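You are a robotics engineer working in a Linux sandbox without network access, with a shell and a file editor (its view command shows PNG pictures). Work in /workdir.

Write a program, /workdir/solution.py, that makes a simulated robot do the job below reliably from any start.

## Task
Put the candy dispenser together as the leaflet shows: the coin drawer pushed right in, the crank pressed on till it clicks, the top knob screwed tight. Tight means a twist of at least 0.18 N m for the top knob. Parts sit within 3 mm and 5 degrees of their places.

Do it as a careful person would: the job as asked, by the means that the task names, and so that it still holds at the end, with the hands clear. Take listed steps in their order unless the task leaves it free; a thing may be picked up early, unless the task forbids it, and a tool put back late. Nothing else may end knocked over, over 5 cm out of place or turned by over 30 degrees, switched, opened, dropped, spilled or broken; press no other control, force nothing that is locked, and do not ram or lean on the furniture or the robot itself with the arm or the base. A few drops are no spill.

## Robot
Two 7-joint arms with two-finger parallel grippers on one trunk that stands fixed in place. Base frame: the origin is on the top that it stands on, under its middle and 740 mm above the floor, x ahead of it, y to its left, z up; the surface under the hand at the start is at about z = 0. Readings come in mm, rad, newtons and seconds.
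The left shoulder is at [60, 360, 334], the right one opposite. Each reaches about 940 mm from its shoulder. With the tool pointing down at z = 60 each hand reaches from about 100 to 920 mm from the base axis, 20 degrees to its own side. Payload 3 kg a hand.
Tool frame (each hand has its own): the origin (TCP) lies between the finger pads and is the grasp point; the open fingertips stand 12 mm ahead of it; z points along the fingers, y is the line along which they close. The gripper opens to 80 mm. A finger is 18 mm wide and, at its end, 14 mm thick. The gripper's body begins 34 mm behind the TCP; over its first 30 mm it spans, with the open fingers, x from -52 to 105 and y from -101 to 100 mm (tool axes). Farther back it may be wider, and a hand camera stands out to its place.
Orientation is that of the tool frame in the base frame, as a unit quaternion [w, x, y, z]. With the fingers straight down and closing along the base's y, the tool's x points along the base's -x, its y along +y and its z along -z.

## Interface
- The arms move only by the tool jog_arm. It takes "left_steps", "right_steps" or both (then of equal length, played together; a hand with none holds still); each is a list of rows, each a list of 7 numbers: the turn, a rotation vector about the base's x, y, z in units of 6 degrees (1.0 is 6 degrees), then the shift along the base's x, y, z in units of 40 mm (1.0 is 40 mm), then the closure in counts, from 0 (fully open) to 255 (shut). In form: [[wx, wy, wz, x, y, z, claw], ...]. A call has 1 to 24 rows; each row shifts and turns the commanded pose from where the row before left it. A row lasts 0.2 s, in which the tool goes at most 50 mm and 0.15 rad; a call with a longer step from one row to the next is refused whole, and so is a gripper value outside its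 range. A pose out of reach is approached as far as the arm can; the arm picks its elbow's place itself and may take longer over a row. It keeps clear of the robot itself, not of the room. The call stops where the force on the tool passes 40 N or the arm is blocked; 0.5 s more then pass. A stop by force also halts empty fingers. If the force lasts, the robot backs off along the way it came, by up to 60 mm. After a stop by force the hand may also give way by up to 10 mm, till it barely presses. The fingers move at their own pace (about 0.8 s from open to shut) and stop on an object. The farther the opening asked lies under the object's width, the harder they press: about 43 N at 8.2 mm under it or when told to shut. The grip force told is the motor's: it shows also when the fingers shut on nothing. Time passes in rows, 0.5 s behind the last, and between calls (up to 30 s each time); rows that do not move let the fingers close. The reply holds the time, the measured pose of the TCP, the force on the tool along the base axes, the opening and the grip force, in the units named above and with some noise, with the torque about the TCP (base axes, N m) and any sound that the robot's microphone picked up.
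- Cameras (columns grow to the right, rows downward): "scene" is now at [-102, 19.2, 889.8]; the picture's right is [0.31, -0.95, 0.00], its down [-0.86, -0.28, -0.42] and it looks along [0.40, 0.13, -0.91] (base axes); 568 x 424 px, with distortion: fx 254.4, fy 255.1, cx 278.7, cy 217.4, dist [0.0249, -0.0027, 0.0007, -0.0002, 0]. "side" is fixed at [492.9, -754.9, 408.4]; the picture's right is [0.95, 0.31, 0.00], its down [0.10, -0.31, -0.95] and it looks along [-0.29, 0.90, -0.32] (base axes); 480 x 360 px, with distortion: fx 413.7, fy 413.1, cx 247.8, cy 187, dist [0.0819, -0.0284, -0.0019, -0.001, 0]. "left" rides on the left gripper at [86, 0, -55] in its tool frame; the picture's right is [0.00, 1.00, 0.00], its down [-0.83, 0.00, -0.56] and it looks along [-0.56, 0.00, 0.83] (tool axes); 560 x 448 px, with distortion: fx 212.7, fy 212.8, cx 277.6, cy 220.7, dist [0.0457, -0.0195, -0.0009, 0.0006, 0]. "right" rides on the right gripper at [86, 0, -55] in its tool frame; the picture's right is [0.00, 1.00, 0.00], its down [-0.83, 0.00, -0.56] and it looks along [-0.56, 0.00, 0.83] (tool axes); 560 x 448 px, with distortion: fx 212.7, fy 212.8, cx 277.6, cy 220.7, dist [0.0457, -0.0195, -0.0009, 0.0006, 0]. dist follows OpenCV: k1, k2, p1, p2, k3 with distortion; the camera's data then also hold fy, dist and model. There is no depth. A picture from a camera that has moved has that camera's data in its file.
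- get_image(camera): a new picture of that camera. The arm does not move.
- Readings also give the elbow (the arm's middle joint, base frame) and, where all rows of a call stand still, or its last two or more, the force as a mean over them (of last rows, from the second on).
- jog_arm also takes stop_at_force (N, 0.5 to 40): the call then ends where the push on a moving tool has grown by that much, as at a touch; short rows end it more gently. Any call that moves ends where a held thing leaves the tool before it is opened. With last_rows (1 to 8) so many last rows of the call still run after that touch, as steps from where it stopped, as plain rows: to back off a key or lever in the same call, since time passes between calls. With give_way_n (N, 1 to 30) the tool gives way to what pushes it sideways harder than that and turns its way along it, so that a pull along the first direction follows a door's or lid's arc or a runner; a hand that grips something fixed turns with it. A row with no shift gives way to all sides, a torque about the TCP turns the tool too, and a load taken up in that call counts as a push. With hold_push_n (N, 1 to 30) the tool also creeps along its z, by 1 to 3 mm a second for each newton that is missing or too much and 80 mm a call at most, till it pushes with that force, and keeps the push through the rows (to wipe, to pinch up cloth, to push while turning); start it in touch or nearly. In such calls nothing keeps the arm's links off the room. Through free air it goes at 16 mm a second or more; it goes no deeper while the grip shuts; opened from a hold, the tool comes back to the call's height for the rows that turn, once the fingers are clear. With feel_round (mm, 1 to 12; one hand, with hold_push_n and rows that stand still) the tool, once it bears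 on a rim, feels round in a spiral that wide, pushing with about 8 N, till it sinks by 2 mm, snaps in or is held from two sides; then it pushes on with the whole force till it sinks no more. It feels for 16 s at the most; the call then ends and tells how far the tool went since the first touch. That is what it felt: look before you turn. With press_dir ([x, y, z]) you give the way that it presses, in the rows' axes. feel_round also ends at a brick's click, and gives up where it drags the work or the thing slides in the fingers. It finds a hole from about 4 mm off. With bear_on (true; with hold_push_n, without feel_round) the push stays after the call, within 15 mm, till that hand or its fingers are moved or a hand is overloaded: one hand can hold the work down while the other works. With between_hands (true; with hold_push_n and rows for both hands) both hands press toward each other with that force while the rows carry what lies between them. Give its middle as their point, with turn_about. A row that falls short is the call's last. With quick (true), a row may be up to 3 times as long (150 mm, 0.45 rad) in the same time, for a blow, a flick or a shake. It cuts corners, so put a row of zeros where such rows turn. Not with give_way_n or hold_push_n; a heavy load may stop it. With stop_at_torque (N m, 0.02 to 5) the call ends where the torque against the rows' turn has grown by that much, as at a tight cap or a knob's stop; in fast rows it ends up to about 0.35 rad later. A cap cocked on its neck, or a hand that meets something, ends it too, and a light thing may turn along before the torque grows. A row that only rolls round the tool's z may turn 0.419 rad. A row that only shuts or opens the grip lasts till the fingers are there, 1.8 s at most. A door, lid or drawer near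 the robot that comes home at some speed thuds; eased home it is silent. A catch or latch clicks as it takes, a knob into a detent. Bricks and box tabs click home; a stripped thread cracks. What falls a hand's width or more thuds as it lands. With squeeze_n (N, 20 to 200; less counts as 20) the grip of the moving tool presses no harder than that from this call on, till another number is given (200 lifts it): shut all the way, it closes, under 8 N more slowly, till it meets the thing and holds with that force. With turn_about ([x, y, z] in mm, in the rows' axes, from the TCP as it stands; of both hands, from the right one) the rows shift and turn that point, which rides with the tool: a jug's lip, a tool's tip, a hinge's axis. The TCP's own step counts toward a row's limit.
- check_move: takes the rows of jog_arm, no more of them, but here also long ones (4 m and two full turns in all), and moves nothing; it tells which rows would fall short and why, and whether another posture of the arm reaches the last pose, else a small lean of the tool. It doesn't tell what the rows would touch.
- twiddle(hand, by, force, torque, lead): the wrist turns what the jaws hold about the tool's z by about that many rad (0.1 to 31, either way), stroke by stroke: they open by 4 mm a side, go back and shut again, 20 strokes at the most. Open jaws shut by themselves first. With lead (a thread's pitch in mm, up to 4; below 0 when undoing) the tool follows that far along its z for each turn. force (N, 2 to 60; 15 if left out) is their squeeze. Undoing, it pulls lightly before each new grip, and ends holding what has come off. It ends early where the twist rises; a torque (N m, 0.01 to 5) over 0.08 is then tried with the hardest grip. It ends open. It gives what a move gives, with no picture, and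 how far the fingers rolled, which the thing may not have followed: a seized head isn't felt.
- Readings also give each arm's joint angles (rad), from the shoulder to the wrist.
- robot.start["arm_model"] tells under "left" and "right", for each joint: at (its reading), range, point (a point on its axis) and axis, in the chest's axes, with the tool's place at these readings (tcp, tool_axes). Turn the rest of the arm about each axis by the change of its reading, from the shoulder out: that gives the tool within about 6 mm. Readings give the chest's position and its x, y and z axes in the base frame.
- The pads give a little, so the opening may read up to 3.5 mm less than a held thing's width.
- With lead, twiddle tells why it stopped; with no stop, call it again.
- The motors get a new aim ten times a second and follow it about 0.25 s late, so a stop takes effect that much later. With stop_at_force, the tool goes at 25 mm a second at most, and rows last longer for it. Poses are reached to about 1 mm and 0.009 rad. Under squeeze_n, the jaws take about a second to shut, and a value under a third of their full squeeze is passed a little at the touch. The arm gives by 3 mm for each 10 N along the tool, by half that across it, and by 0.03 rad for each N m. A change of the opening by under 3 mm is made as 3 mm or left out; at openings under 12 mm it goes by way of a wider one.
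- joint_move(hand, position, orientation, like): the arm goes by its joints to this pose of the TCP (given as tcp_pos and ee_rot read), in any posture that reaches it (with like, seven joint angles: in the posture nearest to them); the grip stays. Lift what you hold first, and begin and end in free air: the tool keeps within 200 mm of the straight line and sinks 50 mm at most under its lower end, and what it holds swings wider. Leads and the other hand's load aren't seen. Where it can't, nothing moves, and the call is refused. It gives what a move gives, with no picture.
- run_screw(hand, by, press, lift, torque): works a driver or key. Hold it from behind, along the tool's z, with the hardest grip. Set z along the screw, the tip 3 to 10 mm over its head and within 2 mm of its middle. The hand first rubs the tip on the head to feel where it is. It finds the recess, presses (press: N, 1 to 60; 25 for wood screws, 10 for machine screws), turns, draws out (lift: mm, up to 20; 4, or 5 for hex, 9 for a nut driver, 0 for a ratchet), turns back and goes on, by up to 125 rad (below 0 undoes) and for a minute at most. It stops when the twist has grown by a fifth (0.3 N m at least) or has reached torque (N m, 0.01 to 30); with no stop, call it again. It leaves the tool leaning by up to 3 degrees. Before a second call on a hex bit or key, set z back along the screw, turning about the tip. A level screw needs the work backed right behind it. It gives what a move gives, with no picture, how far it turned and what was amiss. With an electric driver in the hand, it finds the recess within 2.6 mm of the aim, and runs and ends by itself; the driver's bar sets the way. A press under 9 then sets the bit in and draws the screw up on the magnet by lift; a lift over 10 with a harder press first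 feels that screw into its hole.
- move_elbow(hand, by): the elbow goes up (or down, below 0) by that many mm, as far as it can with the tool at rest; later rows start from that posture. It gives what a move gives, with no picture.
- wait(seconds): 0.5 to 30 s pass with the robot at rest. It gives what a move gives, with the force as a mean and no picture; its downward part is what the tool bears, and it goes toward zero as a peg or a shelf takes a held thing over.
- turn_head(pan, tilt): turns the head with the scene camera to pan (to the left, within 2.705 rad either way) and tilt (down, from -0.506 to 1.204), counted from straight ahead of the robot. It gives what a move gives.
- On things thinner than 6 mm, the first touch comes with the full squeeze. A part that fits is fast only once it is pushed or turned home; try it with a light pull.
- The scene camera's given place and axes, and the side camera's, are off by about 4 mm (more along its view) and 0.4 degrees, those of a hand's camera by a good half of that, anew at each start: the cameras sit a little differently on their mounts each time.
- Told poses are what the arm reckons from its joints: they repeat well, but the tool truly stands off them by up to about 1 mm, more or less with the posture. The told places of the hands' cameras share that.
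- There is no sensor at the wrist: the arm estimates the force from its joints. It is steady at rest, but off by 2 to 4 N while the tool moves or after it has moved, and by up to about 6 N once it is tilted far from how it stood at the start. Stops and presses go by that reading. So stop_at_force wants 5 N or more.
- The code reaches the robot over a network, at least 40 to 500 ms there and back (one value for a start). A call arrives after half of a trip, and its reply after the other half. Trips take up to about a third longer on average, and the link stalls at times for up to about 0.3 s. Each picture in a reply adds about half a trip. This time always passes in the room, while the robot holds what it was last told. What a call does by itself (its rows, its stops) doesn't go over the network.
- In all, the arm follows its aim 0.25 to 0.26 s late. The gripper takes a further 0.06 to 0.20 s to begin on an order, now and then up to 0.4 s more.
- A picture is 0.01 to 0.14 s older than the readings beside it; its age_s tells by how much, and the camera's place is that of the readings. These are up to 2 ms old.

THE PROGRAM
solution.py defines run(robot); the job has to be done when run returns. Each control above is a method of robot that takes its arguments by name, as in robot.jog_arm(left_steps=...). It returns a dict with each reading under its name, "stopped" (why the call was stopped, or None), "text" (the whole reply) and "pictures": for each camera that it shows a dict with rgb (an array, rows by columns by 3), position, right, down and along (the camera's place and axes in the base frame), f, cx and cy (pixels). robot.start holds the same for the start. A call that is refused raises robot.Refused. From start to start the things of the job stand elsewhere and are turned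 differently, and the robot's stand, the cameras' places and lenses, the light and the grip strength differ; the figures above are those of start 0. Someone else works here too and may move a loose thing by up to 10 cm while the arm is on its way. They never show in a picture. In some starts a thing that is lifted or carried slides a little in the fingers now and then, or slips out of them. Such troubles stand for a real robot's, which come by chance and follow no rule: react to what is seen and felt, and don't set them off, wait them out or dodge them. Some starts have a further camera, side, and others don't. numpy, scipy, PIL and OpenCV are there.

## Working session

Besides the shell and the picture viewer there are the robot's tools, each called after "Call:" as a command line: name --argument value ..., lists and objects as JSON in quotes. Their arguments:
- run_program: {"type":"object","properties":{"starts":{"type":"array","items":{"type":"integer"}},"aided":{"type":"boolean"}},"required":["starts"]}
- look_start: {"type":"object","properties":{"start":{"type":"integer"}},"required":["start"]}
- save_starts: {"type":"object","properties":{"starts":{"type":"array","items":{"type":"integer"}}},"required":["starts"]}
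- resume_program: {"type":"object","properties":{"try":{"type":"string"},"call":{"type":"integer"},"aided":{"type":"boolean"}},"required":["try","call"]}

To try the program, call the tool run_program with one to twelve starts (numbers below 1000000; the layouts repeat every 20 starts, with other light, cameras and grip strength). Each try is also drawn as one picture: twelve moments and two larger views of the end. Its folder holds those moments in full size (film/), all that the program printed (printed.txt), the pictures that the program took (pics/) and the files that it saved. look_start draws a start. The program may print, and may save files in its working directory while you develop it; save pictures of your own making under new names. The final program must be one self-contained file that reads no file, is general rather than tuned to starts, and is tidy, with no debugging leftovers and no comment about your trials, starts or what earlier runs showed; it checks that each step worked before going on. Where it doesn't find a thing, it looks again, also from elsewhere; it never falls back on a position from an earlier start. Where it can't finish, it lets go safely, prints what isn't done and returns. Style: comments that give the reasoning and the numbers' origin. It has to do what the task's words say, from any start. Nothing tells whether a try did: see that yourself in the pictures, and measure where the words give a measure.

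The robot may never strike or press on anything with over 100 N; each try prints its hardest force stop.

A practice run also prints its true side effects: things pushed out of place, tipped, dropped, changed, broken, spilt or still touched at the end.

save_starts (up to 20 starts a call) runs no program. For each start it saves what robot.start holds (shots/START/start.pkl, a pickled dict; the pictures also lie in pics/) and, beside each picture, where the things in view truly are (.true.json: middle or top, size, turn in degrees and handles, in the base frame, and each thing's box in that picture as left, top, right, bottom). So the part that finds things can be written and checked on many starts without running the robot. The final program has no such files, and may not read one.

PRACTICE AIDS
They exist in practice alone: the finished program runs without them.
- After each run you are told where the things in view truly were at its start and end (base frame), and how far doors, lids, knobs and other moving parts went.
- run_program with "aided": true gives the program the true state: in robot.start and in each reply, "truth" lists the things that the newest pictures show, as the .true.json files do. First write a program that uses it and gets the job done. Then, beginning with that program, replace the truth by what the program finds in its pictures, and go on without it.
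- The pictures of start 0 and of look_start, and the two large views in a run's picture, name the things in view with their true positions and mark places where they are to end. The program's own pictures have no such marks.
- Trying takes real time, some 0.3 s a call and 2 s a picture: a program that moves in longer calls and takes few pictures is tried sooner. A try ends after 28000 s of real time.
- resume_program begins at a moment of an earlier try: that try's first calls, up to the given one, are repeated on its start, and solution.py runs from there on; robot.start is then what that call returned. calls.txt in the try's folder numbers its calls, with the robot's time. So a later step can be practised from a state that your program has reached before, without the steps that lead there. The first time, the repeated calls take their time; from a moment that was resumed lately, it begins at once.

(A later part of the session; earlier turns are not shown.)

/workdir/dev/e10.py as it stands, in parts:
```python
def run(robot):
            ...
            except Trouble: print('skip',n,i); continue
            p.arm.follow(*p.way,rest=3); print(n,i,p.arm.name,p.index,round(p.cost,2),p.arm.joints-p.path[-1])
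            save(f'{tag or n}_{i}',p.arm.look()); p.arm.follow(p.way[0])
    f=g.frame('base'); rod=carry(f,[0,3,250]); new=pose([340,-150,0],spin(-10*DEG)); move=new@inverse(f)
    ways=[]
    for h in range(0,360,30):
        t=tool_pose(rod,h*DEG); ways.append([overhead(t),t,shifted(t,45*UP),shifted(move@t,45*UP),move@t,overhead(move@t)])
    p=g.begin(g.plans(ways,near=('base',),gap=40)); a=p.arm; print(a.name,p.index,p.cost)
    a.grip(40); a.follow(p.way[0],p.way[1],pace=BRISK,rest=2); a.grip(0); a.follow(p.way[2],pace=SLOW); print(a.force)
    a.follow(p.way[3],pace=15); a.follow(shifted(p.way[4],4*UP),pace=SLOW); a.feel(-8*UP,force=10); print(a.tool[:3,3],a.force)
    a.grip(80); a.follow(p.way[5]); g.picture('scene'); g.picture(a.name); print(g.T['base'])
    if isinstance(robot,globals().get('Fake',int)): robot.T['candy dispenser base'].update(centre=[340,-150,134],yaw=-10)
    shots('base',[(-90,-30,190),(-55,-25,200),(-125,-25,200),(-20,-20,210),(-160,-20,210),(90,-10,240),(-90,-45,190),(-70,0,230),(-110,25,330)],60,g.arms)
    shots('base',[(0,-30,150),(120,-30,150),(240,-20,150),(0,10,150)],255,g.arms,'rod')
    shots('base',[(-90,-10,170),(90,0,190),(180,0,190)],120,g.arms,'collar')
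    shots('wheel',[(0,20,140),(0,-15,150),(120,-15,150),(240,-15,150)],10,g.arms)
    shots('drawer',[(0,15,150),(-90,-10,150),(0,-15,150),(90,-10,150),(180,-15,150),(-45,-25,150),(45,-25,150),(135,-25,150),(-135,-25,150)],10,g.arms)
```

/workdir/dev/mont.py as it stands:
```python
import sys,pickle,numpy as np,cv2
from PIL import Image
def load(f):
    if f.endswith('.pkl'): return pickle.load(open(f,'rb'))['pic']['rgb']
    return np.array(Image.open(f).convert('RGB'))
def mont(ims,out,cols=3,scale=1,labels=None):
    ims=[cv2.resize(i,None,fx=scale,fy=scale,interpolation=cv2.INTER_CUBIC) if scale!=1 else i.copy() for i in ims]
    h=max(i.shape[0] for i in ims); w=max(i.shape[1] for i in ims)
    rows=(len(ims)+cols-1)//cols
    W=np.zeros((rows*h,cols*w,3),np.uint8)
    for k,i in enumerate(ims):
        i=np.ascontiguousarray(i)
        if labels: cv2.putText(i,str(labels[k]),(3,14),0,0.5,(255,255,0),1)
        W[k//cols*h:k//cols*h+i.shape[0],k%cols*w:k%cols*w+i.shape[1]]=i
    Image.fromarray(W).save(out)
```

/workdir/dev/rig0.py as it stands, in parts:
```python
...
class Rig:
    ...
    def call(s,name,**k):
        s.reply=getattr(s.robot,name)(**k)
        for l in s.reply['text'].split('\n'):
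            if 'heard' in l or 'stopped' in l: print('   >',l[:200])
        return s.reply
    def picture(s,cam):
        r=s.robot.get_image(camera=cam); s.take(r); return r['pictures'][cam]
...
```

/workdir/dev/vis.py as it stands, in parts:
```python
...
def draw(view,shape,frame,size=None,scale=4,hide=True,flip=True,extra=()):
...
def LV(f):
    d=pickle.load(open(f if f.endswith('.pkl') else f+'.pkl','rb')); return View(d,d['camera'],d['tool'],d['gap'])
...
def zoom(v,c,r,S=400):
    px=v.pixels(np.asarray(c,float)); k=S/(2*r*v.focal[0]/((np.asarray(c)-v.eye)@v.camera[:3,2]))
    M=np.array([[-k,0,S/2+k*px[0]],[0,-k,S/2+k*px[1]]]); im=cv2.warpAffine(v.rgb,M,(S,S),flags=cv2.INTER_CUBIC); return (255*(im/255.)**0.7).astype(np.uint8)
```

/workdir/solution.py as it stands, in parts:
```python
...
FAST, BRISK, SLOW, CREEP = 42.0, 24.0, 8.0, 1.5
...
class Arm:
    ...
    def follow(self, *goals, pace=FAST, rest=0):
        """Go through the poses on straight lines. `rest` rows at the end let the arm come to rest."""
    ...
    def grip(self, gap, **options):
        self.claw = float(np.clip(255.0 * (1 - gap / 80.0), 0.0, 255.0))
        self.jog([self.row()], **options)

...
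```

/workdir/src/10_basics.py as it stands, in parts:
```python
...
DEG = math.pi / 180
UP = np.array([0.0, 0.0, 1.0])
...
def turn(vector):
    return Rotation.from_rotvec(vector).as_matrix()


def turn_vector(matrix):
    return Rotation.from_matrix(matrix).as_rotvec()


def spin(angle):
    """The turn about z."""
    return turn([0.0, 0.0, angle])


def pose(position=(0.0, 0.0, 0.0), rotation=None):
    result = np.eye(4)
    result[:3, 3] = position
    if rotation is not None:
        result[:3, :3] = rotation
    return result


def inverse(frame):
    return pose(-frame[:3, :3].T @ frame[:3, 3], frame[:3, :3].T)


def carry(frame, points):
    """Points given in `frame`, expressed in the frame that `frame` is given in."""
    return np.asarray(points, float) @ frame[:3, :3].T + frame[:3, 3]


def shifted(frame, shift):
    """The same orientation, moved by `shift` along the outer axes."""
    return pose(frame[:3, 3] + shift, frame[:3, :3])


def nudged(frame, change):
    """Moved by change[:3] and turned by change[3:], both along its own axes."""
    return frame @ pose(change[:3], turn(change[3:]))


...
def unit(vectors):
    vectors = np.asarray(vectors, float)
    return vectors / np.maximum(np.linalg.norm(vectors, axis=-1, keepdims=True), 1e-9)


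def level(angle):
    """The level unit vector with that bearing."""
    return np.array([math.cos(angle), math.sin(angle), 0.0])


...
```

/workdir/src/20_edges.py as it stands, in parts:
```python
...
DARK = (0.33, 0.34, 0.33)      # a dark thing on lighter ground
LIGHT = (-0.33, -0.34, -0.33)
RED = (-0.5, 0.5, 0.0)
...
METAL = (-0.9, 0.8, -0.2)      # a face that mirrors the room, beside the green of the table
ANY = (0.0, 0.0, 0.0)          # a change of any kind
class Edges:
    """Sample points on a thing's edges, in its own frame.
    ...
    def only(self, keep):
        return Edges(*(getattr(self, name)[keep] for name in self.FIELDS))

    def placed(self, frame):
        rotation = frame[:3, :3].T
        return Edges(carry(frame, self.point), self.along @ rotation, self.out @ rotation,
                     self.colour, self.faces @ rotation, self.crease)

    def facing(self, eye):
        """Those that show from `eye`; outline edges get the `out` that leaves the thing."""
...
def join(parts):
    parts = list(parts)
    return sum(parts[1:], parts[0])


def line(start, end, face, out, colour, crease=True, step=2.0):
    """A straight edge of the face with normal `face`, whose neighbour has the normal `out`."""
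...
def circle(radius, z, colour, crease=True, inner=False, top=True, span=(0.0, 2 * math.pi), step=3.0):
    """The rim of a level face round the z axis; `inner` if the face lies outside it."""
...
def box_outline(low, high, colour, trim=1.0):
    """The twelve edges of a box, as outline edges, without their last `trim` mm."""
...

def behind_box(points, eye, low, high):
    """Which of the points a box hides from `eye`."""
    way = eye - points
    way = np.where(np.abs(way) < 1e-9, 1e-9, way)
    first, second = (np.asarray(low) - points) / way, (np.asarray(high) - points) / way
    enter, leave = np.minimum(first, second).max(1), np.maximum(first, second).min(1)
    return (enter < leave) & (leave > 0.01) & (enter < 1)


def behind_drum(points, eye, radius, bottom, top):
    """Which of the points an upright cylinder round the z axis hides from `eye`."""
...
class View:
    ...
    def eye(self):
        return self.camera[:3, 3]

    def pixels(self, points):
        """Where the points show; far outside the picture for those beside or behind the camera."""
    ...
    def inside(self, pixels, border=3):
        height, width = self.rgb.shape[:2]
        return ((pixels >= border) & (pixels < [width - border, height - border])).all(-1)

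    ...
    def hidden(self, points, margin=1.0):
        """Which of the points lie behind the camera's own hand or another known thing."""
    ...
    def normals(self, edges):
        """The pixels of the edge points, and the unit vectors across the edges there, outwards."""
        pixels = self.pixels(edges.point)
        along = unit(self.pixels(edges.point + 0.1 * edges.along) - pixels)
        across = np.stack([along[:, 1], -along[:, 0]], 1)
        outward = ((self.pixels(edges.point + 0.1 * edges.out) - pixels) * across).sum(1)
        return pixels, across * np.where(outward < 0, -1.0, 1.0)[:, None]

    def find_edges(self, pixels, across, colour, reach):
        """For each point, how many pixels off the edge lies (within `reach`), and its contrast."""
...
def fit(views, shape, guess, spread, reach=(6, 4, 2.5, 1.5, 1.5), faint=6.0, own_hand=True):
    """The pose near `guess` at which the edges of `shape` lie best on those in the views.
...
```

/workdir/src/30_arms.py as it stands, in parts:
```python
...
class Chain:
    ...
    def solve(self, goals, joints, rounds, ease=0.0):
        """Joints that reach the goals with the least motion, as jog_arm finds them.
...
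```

Call:
run_program --starts '[4]' --aided true

```text
start 4: the program crashed; ended at 25 s after 16 calls; force stops 0; side effects: none; picture: runs/015_start4/film.png
truly, at the start (base frame, mm): candy dispenser base middle [160.0, -149.0, 134.0], turned 34.0 degrees; dispensing wheel middle [238.0, 32.0, 11.0], turned 132.0 degrees; guard plate middle [353.0, -512.0, 9.0], turned 179.0 degrees; globe gasket middle [210.0, -329.0, 5.0], turned 95.0 degrees; dispenser globe middle [459.0, 7.0, 53.0], turned 1.0 degrees; top ring middle [398.0, -381.0, 6.0], turned 2.0 degrees; dispenser dome middle [497.0, 208.0, 14.0], turned 88.0 degrees; coin drawer middle [177.0, 244.0, 11.0], turned 37.0 degrees; dispenser crank middle [167.0, -604.0, 9.0], turned 148.0 degrees; top knob middle [109.0, -455.0, 13.0], turned -147.0 degrees; leaflet middle [594.0, -420.0, 133.0], turned -90.0 degrees
truly, at the end (base frame, mm): candy dispenser base middle [199.0, -155.0, 134.0], turned 24.0 degrees; dispensing wheel middle [238.0, 32.0, 11.0], turned 132.0 degrees; guard plate middle [353.0, -512.0, 9.0], turned 179.0 degrees; globe gasket middle [210.0, -329.0, 5.0], turned 95.0 degrees; dispenser globe middle [459.0, 7.0, 53.0], turned 1.0 degrees; top ring middle [398.0, -381.0, 6.0], turned 2.0 degrees; dispenser dome middle [497.0, 208.0, 14.0], turned 88.0 degrees; coin drawer middle [177.0, 244.0, 11.0], turned 37.0 degrees; dispenser crank middle [167.0, -604.0, 9.0], turned 148.0 degrees; top knob middle [109.0, -455.0, 13.0], turned -147.0 degrees
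[[-1.78 -0.82  0.61  2.28  0.43  1.58 -0.46]
 [-1.5  -0.71  0.44  2.3   0.28  1.51 -0.3 ]
 [-1.16 -0.64  0.2   2.3   0.12  1.46 -0.13]
 [-0.8  -0.62 -0.06  2.31 -0.04  1.46  0.03]
 [-0.45 -0.66 -0.32  2.3  -0.19  1.48  0.19]
 [-0.14 -0.75 -0.52  2.29 -0.35  1.53  0.35]
 [ 0.19 -0.92 -0.7   2.27 -0.54  1.65  0.55]
 [ 1.29  0.85 -2.49  2.28  0.47  1.6  -0.5 ]
 [ 1.4   0.8  -2.55  2.28  0.41  1.56 -0.43]]
dict_keys(['base', 'wheel', 'guard', 'gasket', 'globe', 'ring', 'dome', 'drawer', 'crank', 'knob', 'leaflet'])
left 4 0.1341400790526956
[  1.9   2.3 -15.1]
   > stopped in row 5 (left hand): the held thing left the tool; the commanded pose is now the measured one
Traceback (most recent call last):
  File "solution.py", line 877, in run
    a.follow(p.way[3],pace=15); a.follow(shifted(p.way[4],4*UP),pace=SLOW); a.feel(-8*UP,force=10); print(a.tool[:3,3],a.force)
    ~~~~~~~~^^^^^^^^^^^^^^^^^^
  File "solution.py", line 697, in follow
    raise Trouble(f"the {self.name} hand did not get where it was sent")
<run_path>.Trouble: the left hand did not get where it was sent
```

View /workdir/runs/015_start4/film.png

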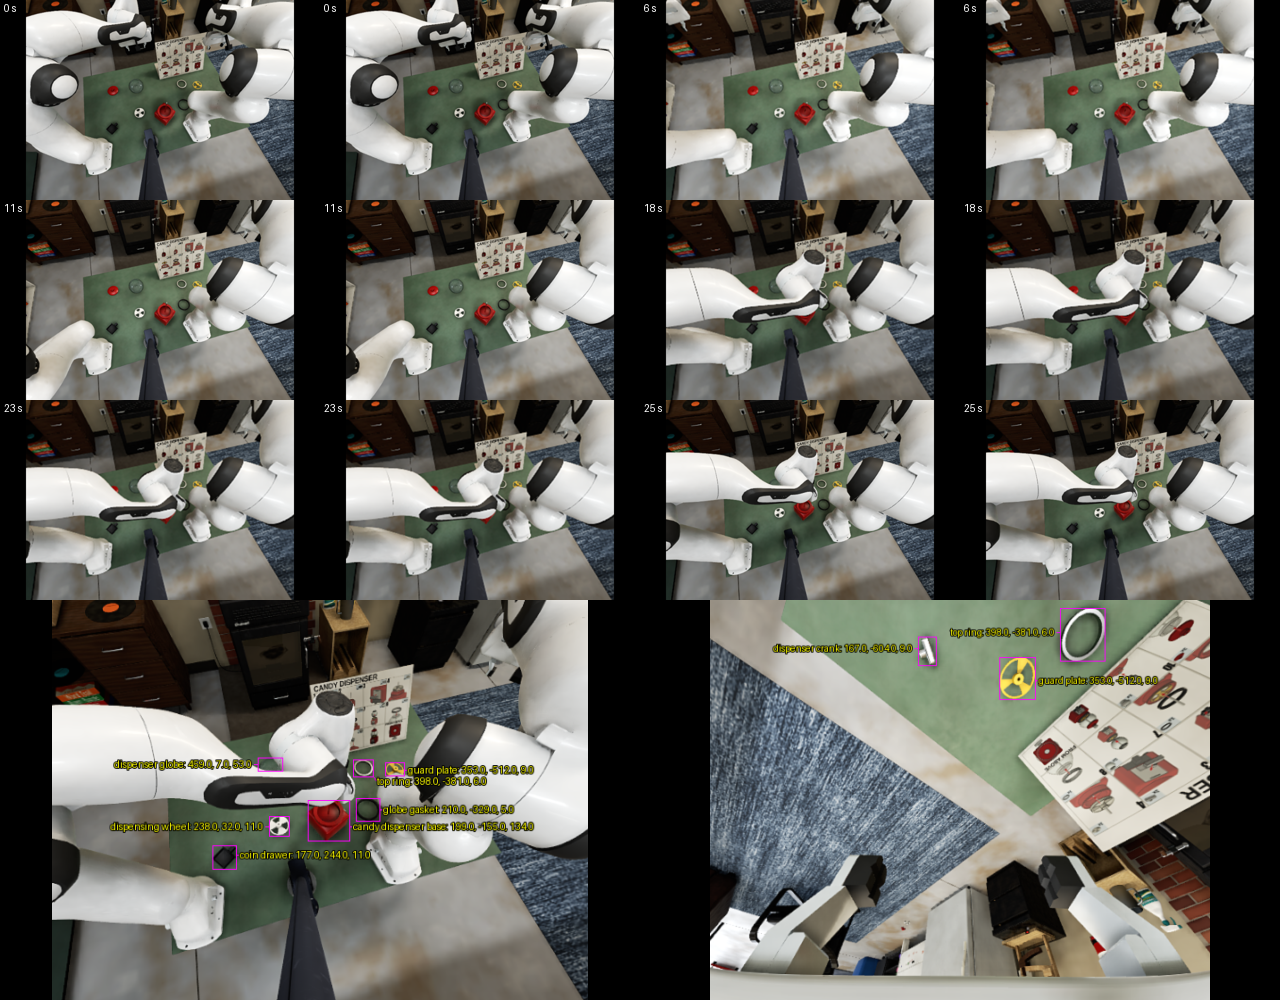

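```bash
cd /workdir && cat runs/015_start4/calls.txt; python3 - <<'E'
s=open('dev/e10.py').read()
s=s.replace("a.grip(0); a.follow(p.way[2],pace=SLOW); print(a.force)","a.grip(0); print(g.reply['text']); a.follow(p.way[2],pace=SLOW); print(a.force,a.gap); g.picture(a.name); print(g.T['base']); g.call('wait',seconds=3); g.picture(a.name); print(g.T['base'])")
open('dev/e10.py','w').write(s)
E
cat src/*.py dev/rig0.py dev/e10.py > solution.py
```

```text
1 1.5 s jog_arm
2 2.9 s jog_arm
3 3.7 s jog_arm
4 6.4 s joint_move
5 8.2 s joint_move
6 9.0 s jog_arm
7 10.8 s joint_move
8 10.9 s get_image
9 13.2 s joint_move
10 15.6 s joint_move
11 15.7 s check_move
12 17.7 s jog_arm
13 19.9 s jog_arm
14 21.3 s jog_arm
15 23.1 s jog_arm
16 24.5 s jog_arm
```

Call:
run_program --starts '[24]' --aided true

```text
start 24: the program ran to its end; ended at 251 s after 130 calls; force stops 0; side effects: none; picture: runs/016_start24/film.png
truly, at the start (base frame, mm): candy dispenser base middle [160.0, -149.0, 134.0], turned 34.0 degrees; dispensing wheel middle [238.0, 32.0, 11.0], turned 132.0 degrees; guard plate middle [353.0, -512.0, 9.0], turned 179.0 degrees; globe gasket middle [210.0, -329.0, 5.0], turned 95.0 degrees; dispenser globe middle [459.0, 7.0, 53.0], turned 1.0 degrees; top ring middle [398.0, -381.0, 6.0], turned 2.0 degrees; dispenser dome middle [497.0, 208.0, 14.0], turned 88.0 degrees; coin drawer middle [177.0, 244.0, 11.0], turned 37.0 degrees; dispenser crank middle [167.0, -604.0, 9.0], turned 148.0 degrees; top knob middle [109.0, -455.0, 13.0], turned -147.0 degrees; leaflet middle [594.0, -420.0, 133.0], turned -90.0 degrees
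truly, at the end (base frame, mm): candy dispenser base middle [339.0, -150.0, 134.0], turned -1.0 degrees; dispensing wheel middle [238.0, 32.0, 11.0], turned 132.0 degrees; guard plate middle [353.0, -512.0, 9.0], turned 179.0 degrees; globe gasket middle [210.0, -329.0, 5.0], turned 95.0 degrees; dispenser globe middle [459.0, 7.0, 53.0], turned 1.0 degrees; top ring middle [398.0, -381.0, 6.0], turned 2.0 degrees; dispenser dome middle [497.0, 208.0, 14.0], turned 88.0 degrees; coin drawer middle [177.0, 244.0, 11.0], turned 37.0 degrees; dispenser crank middle [167.0, -604.0, 9.0], turned 148.0 degrees; top knob middle [109.0, -455.0, 13.0], turned -147.0 degrees

chest axes: [[1.0, 0.0, 0.0], [0.0, 1.0, 0.0], [0.0, 0.0, 1.0]]
head pan, tilt: [-0.208, 1.129]
[  0.1  -1.2 -13. ] 5.8
{'name': 'candy dispenser base', 'centre': [160.0, -150.0, 178.0], 'size': [112.0, 117.0, 268.0], 'yaw': 36.0, 'tilt': 0, 'foot_top_z': [44.0, 312.0]}
{'name': 'candy dispenser base', 'centre': [160.0, -151.0, 178.0], 'size': [112.0, 117.0, 268.0], 'yaw': 38.0, 'tilt': 0, 'foot_top_z': [44.0, 312.0]}
   > stopped in row 6 (left hand): the force on the tool changed by as much as was asked; the commanded pose now lies on the row's line, as far along as the tool got
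[ 340.6 -147.   252. ] [  0.2  -0.1 -11.6]
{'name': 'candy dispenser base', 'centre': [339.0, -150.0, 134.0], 'size': [112.0, 117.0, 268.0], 'yaw': -1.0, 'tilt': 0, 'foot_top_z': [0.0, 268.0]}
base 0 left 0 1.11 [ 0.02 -0.02 -0.04 -0.    0.04 -0.01 -0.01]
base 1 left 0 1.62 [ 0.   -0.01 -0.    0.01  0.   -0.01  0.  ]
base 2 left 3 3.77 [ 0.02 -0.03 -0.04  0.    0.04 -0.02 -0.01]
skip base 3
skip base 4
skip base 5
base 6 right 1 2.06 [ 0.15  0.04 -0.15  0.01 -0.03 -0.05  0.02]
skip base 7
base 8 right 0 0.15 [ 0.05  0.06 -0.03  0.   -0.05 -0.01  0.05]
base 0 right 0 0.18 [ 0.07  0.01 -0.06  0.   -0.01 -0.01  0.02]
base 1 left 0 0.16 [ 0.02  0.05 -0.01  0.   -0.05 -0.04  0.01]
base 2 right 0 0.84 [ 0.05  0.04 -0.04  0.01 -0.04 -0.04  0.03]
base 3 left 0 0.2 [-0.08  0.    0.08 -0.   -0.    0.01  0.01]
skip base 0
skip base 1
skip base 2
wheel 0 left 0 1.34 [ 0.05 -0.02 -0.04 -0.    0.04 -0.01 -0.03]
wheel 1 right 4 2.36 [-0.07  0.11  0.07 -0.01 -0.09  0.08  0.06]
wheel 2 left 1 1.51 [-0.1   0.09  0.08 -0.01 -0.11  0.06  0.08]
wheel 3 right 0 0.23 [-0.04  0.06  0.03 -0.01 -0.09  0.04  0.06]
no room right
no room right
no room right
no room right
no room right
no room right
no room right
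skip drawer 0
no room right
no room right
no room right
no room right
no room right
no room right
no room right
no room right
no room right
no room right
skip drawer 1
cannot follow right [ 0.26  0.67  1.33  1.71 -0.4   1.31 -1.6 ] [171.74 244.15  94.99] 2.5994407573797385
cannot follow right [ 0.68  0.33  0.72  1.73  0.04  1.25 -1.89] [171.74 244.15  94.99] 2.6581316972826823
no room right
no room right
skip drawer 2
no room right
no room right
skip drawer 3
skip drawer 4
drawer 5 right 0 0.02 [-0.02  0.01  0.02 -0.   -0.02  0.    0.01]
skip drawer 6
skip drawer 7
no room right
no room right
no room right
no room right
no room right
drawer 8 right 1 1.16 [ 0.01 -0.   -0.01  0.    0.02  0.   -0.02]
```

```bash
cd /workdir
cat > /tmp/t.py <<'E'
exec(open('/workdir/dev/vis.py').read())
d='runs/016_start24/'
C=dict(base=(339,-150,70,115),rod=(339,-147,255,25),wheel=(238,32,8,48),drawer=(177,244,10,55))
ims=[];lab=[]
for n,c in C.items():
    for f in sorted(glob.glob(d+n+'_*.pkl')):
        ims.append(zoom(LV(f),c[:3],c[3],380)); lab.append(f.split('/')[-1][:-4])
mont(ims,'/tmp/a.png',5,1,lab)
E
python3 /tmp/t.py
```

```text
(no output)
```

View /tmp/a.png

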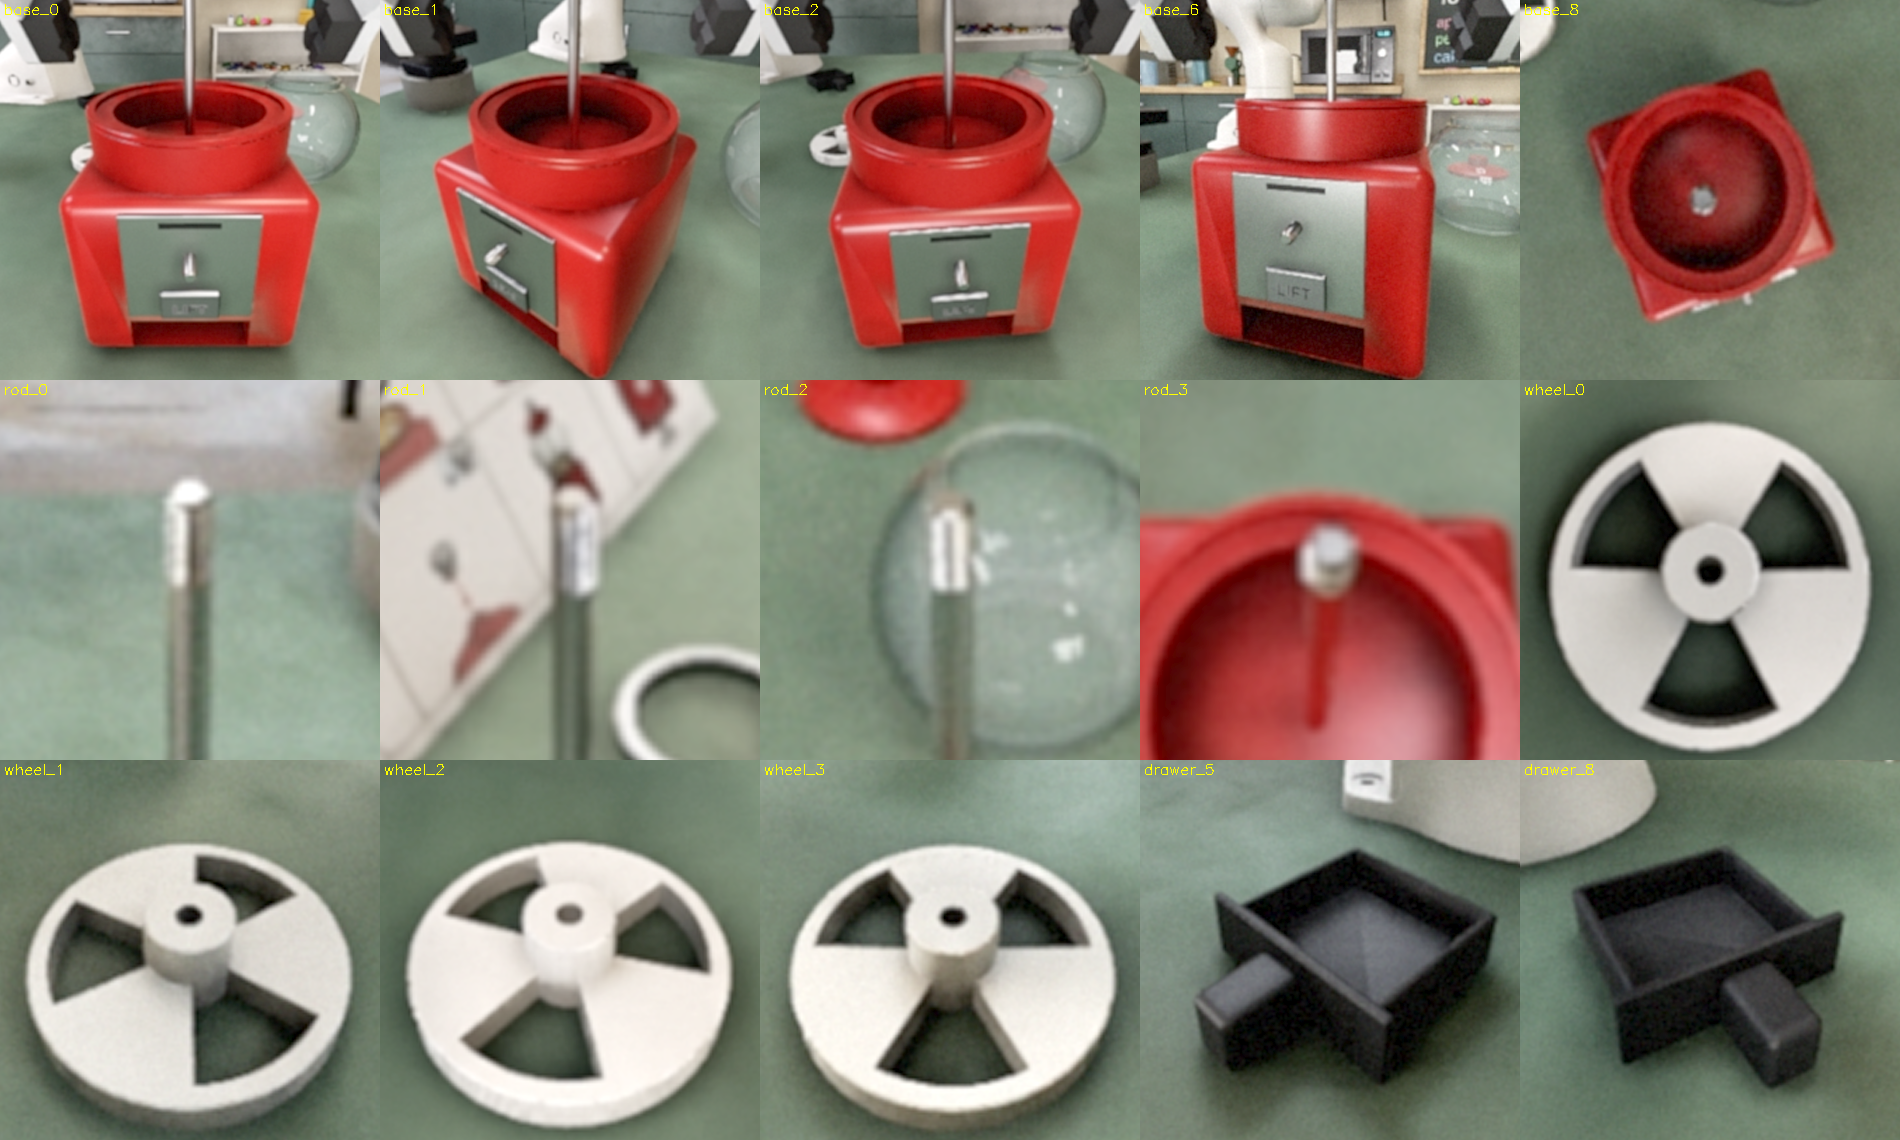

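```bash
cd /workdir && python3 - <<'E'
s=open('src/20_edges.py').read()
s=s.replace('''def behind_box(''','''def swell(edges, eye, radius):
    """The outline that shows once these outline edges are rounded with that radius."""
    normal = unit(np.cross(edges.along, eye - edges.point))
    normal *= np.where((normal * edges.out).sum(1) < 0, -1.0, 1.0)[:, None]
    return Edges(edges.point + radius * normal, edges.along, normal, edges.colour, edges.faces, edges.crease)


def rounded_box(low, high, radius, eye, colour):
    core = box_outline(np.array(low) + radius, np.array(high) - radius, colour, trim=0.0)
    return swell(core.facing(eye), eye, radius)


def shaft(start, end, radius, eye, colour, step=2.0):
    """The two sides of a cylinder."""
    across = unit(np.cross(np.subtract(end, start), eye - start))
    return join(swell(line(start, end, across, side * across, colour, step=step), eye, radius) for side in (-1, 1))


def panel(corners, face, colour, step=2.0):
    """The border of a convex flat patch, without the last millimetre at its corners."""
    corners, parts = np.array(corners, float), []
    for start, end in zip(corners, np.roll(corners, -1, 0)):
        along = unit(end - start)
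        out = np.cross(along, face)
        out *= np.sign(out @ (start - corners.mean(0)))
        parts.append(line(start + along, end - along, face, out, colour, step=step))
    return join(parts)


def behind_box(''',1)
open('src/20_edges.py','w').write(s)
E
cat > dev/models.py <<'E'
X_,Y_=np.eye(3)[:2]
def beyond(e,eye,off=2.0):
    return e.point+off*unit(e.out)+400*unit(e.point-eye)
def neg(c): return tuple(-np.array(c))
def front_panel(x,hy,z0,z1,colour,step=2.): return panel([(x,-hy,z0),(x,hy,z0),(x,hy,z1),(x,-hy,z1)],X_,colour,step)
def m_base(P,eye):
    low,high=(-P['back'],-P['hy'],P['z0']),(P['front'],P['hy'],P['z1'])
    body=rounded_box(low,high,P['rho'],eye,RED)
    body=body.only(~behind_drum(beyond(body,eye),eye,P['cr'],P['z1'],P['cz']))
    collar=circle(P['cr'],P['cz'],RED,crease=False).facing(eye)+shaft((0,0,103),(0,0,126),P['cr'],eye,RED)
    collar=collar.only(~behind_box(beyond(collar,eye),eye,low,high))
    inner=circle(P['ir'],P['iz'],neg(DARK),inner=True).facing(eye)
    fr=(front_panel(P['px'],P['py'],P['pz0'],P['pz1'],neg(RED))+front_panel(P['px'],P['sy'],P['sz0'],P['sz1'],DARK,1.5)).facing(eye)
    sl=join([line((P['front'],s*P['dy'],7),(P['front'],s*P['dy'],20),X_,s*Y_,DARK,step=1.5) for s in (-1,1)]).facing(eye)
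    pin=shaft((P['px']+3,0,P['pinz']),(P['px']+12,0,P['pinz']),P['pinr'],eye,ANY,1.)
    pin=pin.only(np.full(len(pin.point),eye[0]>60))
    rod=shaft((0,0,135),(0,0,265),P['rr'],eye,ANY,3.)
    return body+collar+inner+fr+sl+pin+rod
P_base=dict(back=50,front=50,hy=56,z0=3,z1=100,rho=6,cr=52.5,cz=129,ir=40,iz=126,px=52,py=31.5,pz0=25,pz1=90,sy=14,sz0=82,sz1=85,dy=31,pinz=66,pinr=3,rr=3)
def windows(r0,r1,z,half,colour,phase=0):
    parts=[]
    for k in range(3):
        a=phase+k*120*DEG
        parts.append(circle(r1,z,colour,inner=True,span=(a-half+.05,a+half-.05),step=2.))
        for s in(-1,1):
            u=level(a+s*half); parts.append(line(u*r0+z*UP,u*(r1-1)+z*UP,UP,-s*np.cross(UP,u),colour))
    return join(parts)
def m_spoked(col):
    def m(P,eye):
        e=(circle(P['r'],P['t'],col,crease=False)+circle(P['r'],0,col,crease=False,top=False)+windows(13,P['wr'],P['t'],P['half']*DEG,LIGHT if col is LIGHT else col)).facing(eye)
        e=e.only(~behind_drum(e.point,eye,P['hr']+1,0,P['h']))
        return e+(circle(P['hr'],P['h'],LIGHT)+circle(P['br'],P['h'],LIGHT,inner=True)).facing(eye)
    return m
P_wheel=dict(r=39.5,t=8,wr=34,half=30,hr=10,h=22,br=3.4)
P_guard=dict(r=39.5,t=2.5,wr=34.5,half=40,hr=10,h=18,br=3.4)
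def m_gasket(P,eye):
    e=(circle(P['r'],P['h'],DARK,crease=False)+circle(P['r'],P['z'],DARK,crease=False,top=False)).facing(eye)
    i=(circle(P['i'],P['h'],DARK,crease=False,inner=True)+circle(P['i'],P['z'],DARK,crease=False,top=False,inner=True)).facing(eye)
    return e+i
P_gasket=dict(r=48,i=40,h=10,z=0)
def m_ring(P,eye):
    return (circle(P['r'],P['h'],METAL)+circle(P['i'],P['hi'],METAL,inner=True)).facing(eye)
P_ring=dict(r=41,i=34.5,h=9,hi=11)
def m_dome(P,eye):
    e=(circle(P['r'],P['t'],RED,crease=False)+circle(P['r'],P['z'],RED,crease=False,top=False)).facing(eye)
    e=e.only(~behind_drum(e.point,eye,P['hr']+1,0,P['h'])&~behind_drum(e.point,eye,30,0,12))
    return e+(circle(P['hr'],P['h'],ANY)+circle(P['br'],P['h'],LIGHT,inner=True)).facing(eye)
P_dome=dict(r=45.5,t=5,z=0,hr=14,h=28,br=3.4)
def m_knob(P,eye):
    return circle(P['r'],P['h'],METAL,step=1.5).facing(eye)+circle(P['r'],P['z'],ANY,crease=False,top=False,step=1.5).facing(eye)+shaft((0,0,P['z']+1),(0,0,P['h']-1),P['r'],eye,ANY,1.5)
P_knob=dict(r=13.8,h=22,z=10)
def m_drawer(P,eye):
    B=[((-P['len'],-P['hy'],0),(0,P['hy'],P['h']),P['r1']),((0,-P['py'],P['pz']),(P['pt'],P['py'],P['ph']),0.8),((P['pt']-2,-P['gy'],P['gz0']),(P['gx'],P['gy'],P['gz1']),P['r2'])]
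    parts=[]
    for k,(lo,hi,r) in enumerate(B):
        e=rounded_box(lo,hi,r,eye,DARK); far=beyond(e,eye,1.)
        keep=np.ones(len(far),bool)
        for j,(l2,h2,_) in enumerate(B):
            if j!=k: keep&=~behind_box(far,eye,l2,h2)
        parts.append(e.only(keep))
    return join(parts)
P_drawer=dict(len=58,hy=30,h=18,r1=1,py=34,pz=0,pt=3,ph=22,gy=7,gz0=3,gz1=19,gx=23,r2=2)
def m_crank(P,eye):
    lo,hi=(P['hl'],-P['by'],-P['bz']),(P['len'],P['by'],P['bz'])
    bar=rounded_box(lo,hi,P['rho'],eye,ANY)
    to=pose(rotation=turn([0,math.pi/2,0])); e2=carry(inverse(to),eye)
    bar=bar.only(~behind_drum(carry(inverse(to),beyond(bar,eye,.5)),e2,P['hr'],0,P['hl']))
    hub=(circle(P['hr'],P['m'],ANY,top=False,step=1.5,crease=False).facing(e2)+shaft((0,0,1),(0,0,P['hl']-1),P['hr'],e2,ANY,1.5)).placed(to)
    hub=hub.only(~behind_box(hub.point,eye,lo,hi))
    return bar+hub
P_crank=dict(hl=14,len=28,by=23,bz=6,rho=2.5,hr=9,m=0)
from scipy.optimize import least_squares
def calib(model,P,views,frame,spread,fixed=(),rounds=(4,3,2,1.5,1.5,1.2),prior=2.,per_view=0.3):
    P=dict(P); P0=dict(P); keys=[k for k in P if k not in fixed]; nv=len(views)
    frame=fit(views,lambda eye:model(P,eye),frame,spread,reach=(8,6,4,3)).frame; off=np.zeros((nv,3)); sp=np.maximum(spread,1e-6)
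    for w in rounds:
        J=[];O=[];T=[]
        for vi,v in enumerate(views):
            F=shifted(frame,off[vi]); eye=carry(inverse(F),v.eye); loc=model(P,eye); e=loc.placed(F)
            keep=v.inside(v.pixels(e.point))&~v.hidden(e.point); e=e.only(keep); pts=loc.point[keep]
            px,ac=v.normals(e); o,c=v.find_edges(px,ac,e.colour,w)
            cols=[]
            for k in keys:
                for d in (1e-4,-1e-4,1e-6):
                    l2=model({**P,k:P[k]+d},eye)
                    if len(l2.point)==len(loc.point): break
                cols.append(((v.pixels(carry(F,l2.point[keep]))-px)*ac).sum(1)/d)
            for s in np.eye(6): cols.append(((v.pixels(carry(nudged(F,s*1e-4),pts))-px)*ac).sum(1)/1e-4)
            V=np.zeros((len(px),3*nv))
            for a in range(3): V[:,3*vi+a]=((v.pixels(e.point+1e-4*np.eye(3)[a])-px)*ac).sum(1)/1e-4
            J.append(np.c_[np.array(cols).T,V]);O.append(o);T.append(np.minimum(c/8,1)**2)
        J,O,T=map(np.concatenate,(J,O,T)); s=np.r_[[prior]*len(keys),sp,[per_view]*(3*nv)]; cur=np.r_[[P[k]-P0[k] for k in keys],np.zeros(6),off.ravel()]
        x=np.zeros(J.shape[1])
        for sc in np.geomspace(w,max(w/4,.4),6):
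            W=T/(1+((O-J@x)/sc)**2)**2*2; H=(J.T*W)@J+np.diag(s**-2.); x=np.linalg.solve(H,(J.T*W)@O-cur/s**2)
        for i,k in enumerate(keys): P[k]+=x[i]
        frame=nudged(frame,x[len(keys):len(keys)+6]); off+=x[len(keys)+6:].reshape(-1,3)
    sd=np.sqrt(np.diag(np.linalg.inv(H)))
    print('  '.join(f'{k}={P[k]:.2f}({sd[i]:.1f})' for i,k in enumerate(keys))); print(frame[:3,3],turn_vector(frame[:3,:3])/DEG,'support',np.mean(T*(np.abs(O-J@x)<.8)).round(2)); print(off.ravel())
    return P,frame
E
cat > /tmp/t.py <<'E'
exec(open('/workdir/dev/vis.py').read()); exec(open('/workdir/dev/models.py').read())
d='runs/016_start24/'
V=[LV(f) for f in sorted(glob.glob(d+'base_*.pkl')+glob.glob(d+'rod_*.pkl'))]
P,F=calib(m_base,P_base,V,pose([339,-147,0],spin(-91*DEG)),[3,3,0,0,0,.05])
mont([draw(v,lambda e:m_base(P,e),F,630) for v in V[:6]],'/tmp/a.png',3)
E
python3 /tmp/t.py
```

```text
back=55.49(0.1)  front=56.10(0.1)  hy=55.89(0.1)  z0=2.64(0.3)  z1=98.90(0.2)  rho=7.30(0.3)  cr=52.90(0.1)  cz=124.26(0.2)  ir=40.15(0.0)  iz=121.17(0.2)  px=57.60(0.1)  py=30.00(0.1)  pz0=32.96(0.2)  pz1=93.51(0.2)  sy=13.02(0.2)  sz0=86.47(0.2)  sz1=89.33(0.2)  dy=30.03(0.1)  pinz=68.67(0.3)  pinr=1.75(0.1)  rr=2.78(0.0)
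[ 338.86 -146.97    0.  ] [ -0.     0.   -90.92] support 0.81
[-0.11  0.24  0.26 -0.06  0.32  0.47 -0.4   0.29  0.18 -0.05  0.1   0.21 -0.17 -1.21  0.11  0.5  -0.01 -0.17 -0.59  0.97 -0.72  0.12 -0.66  0.07  0.76 -0.04 -0.14]
```

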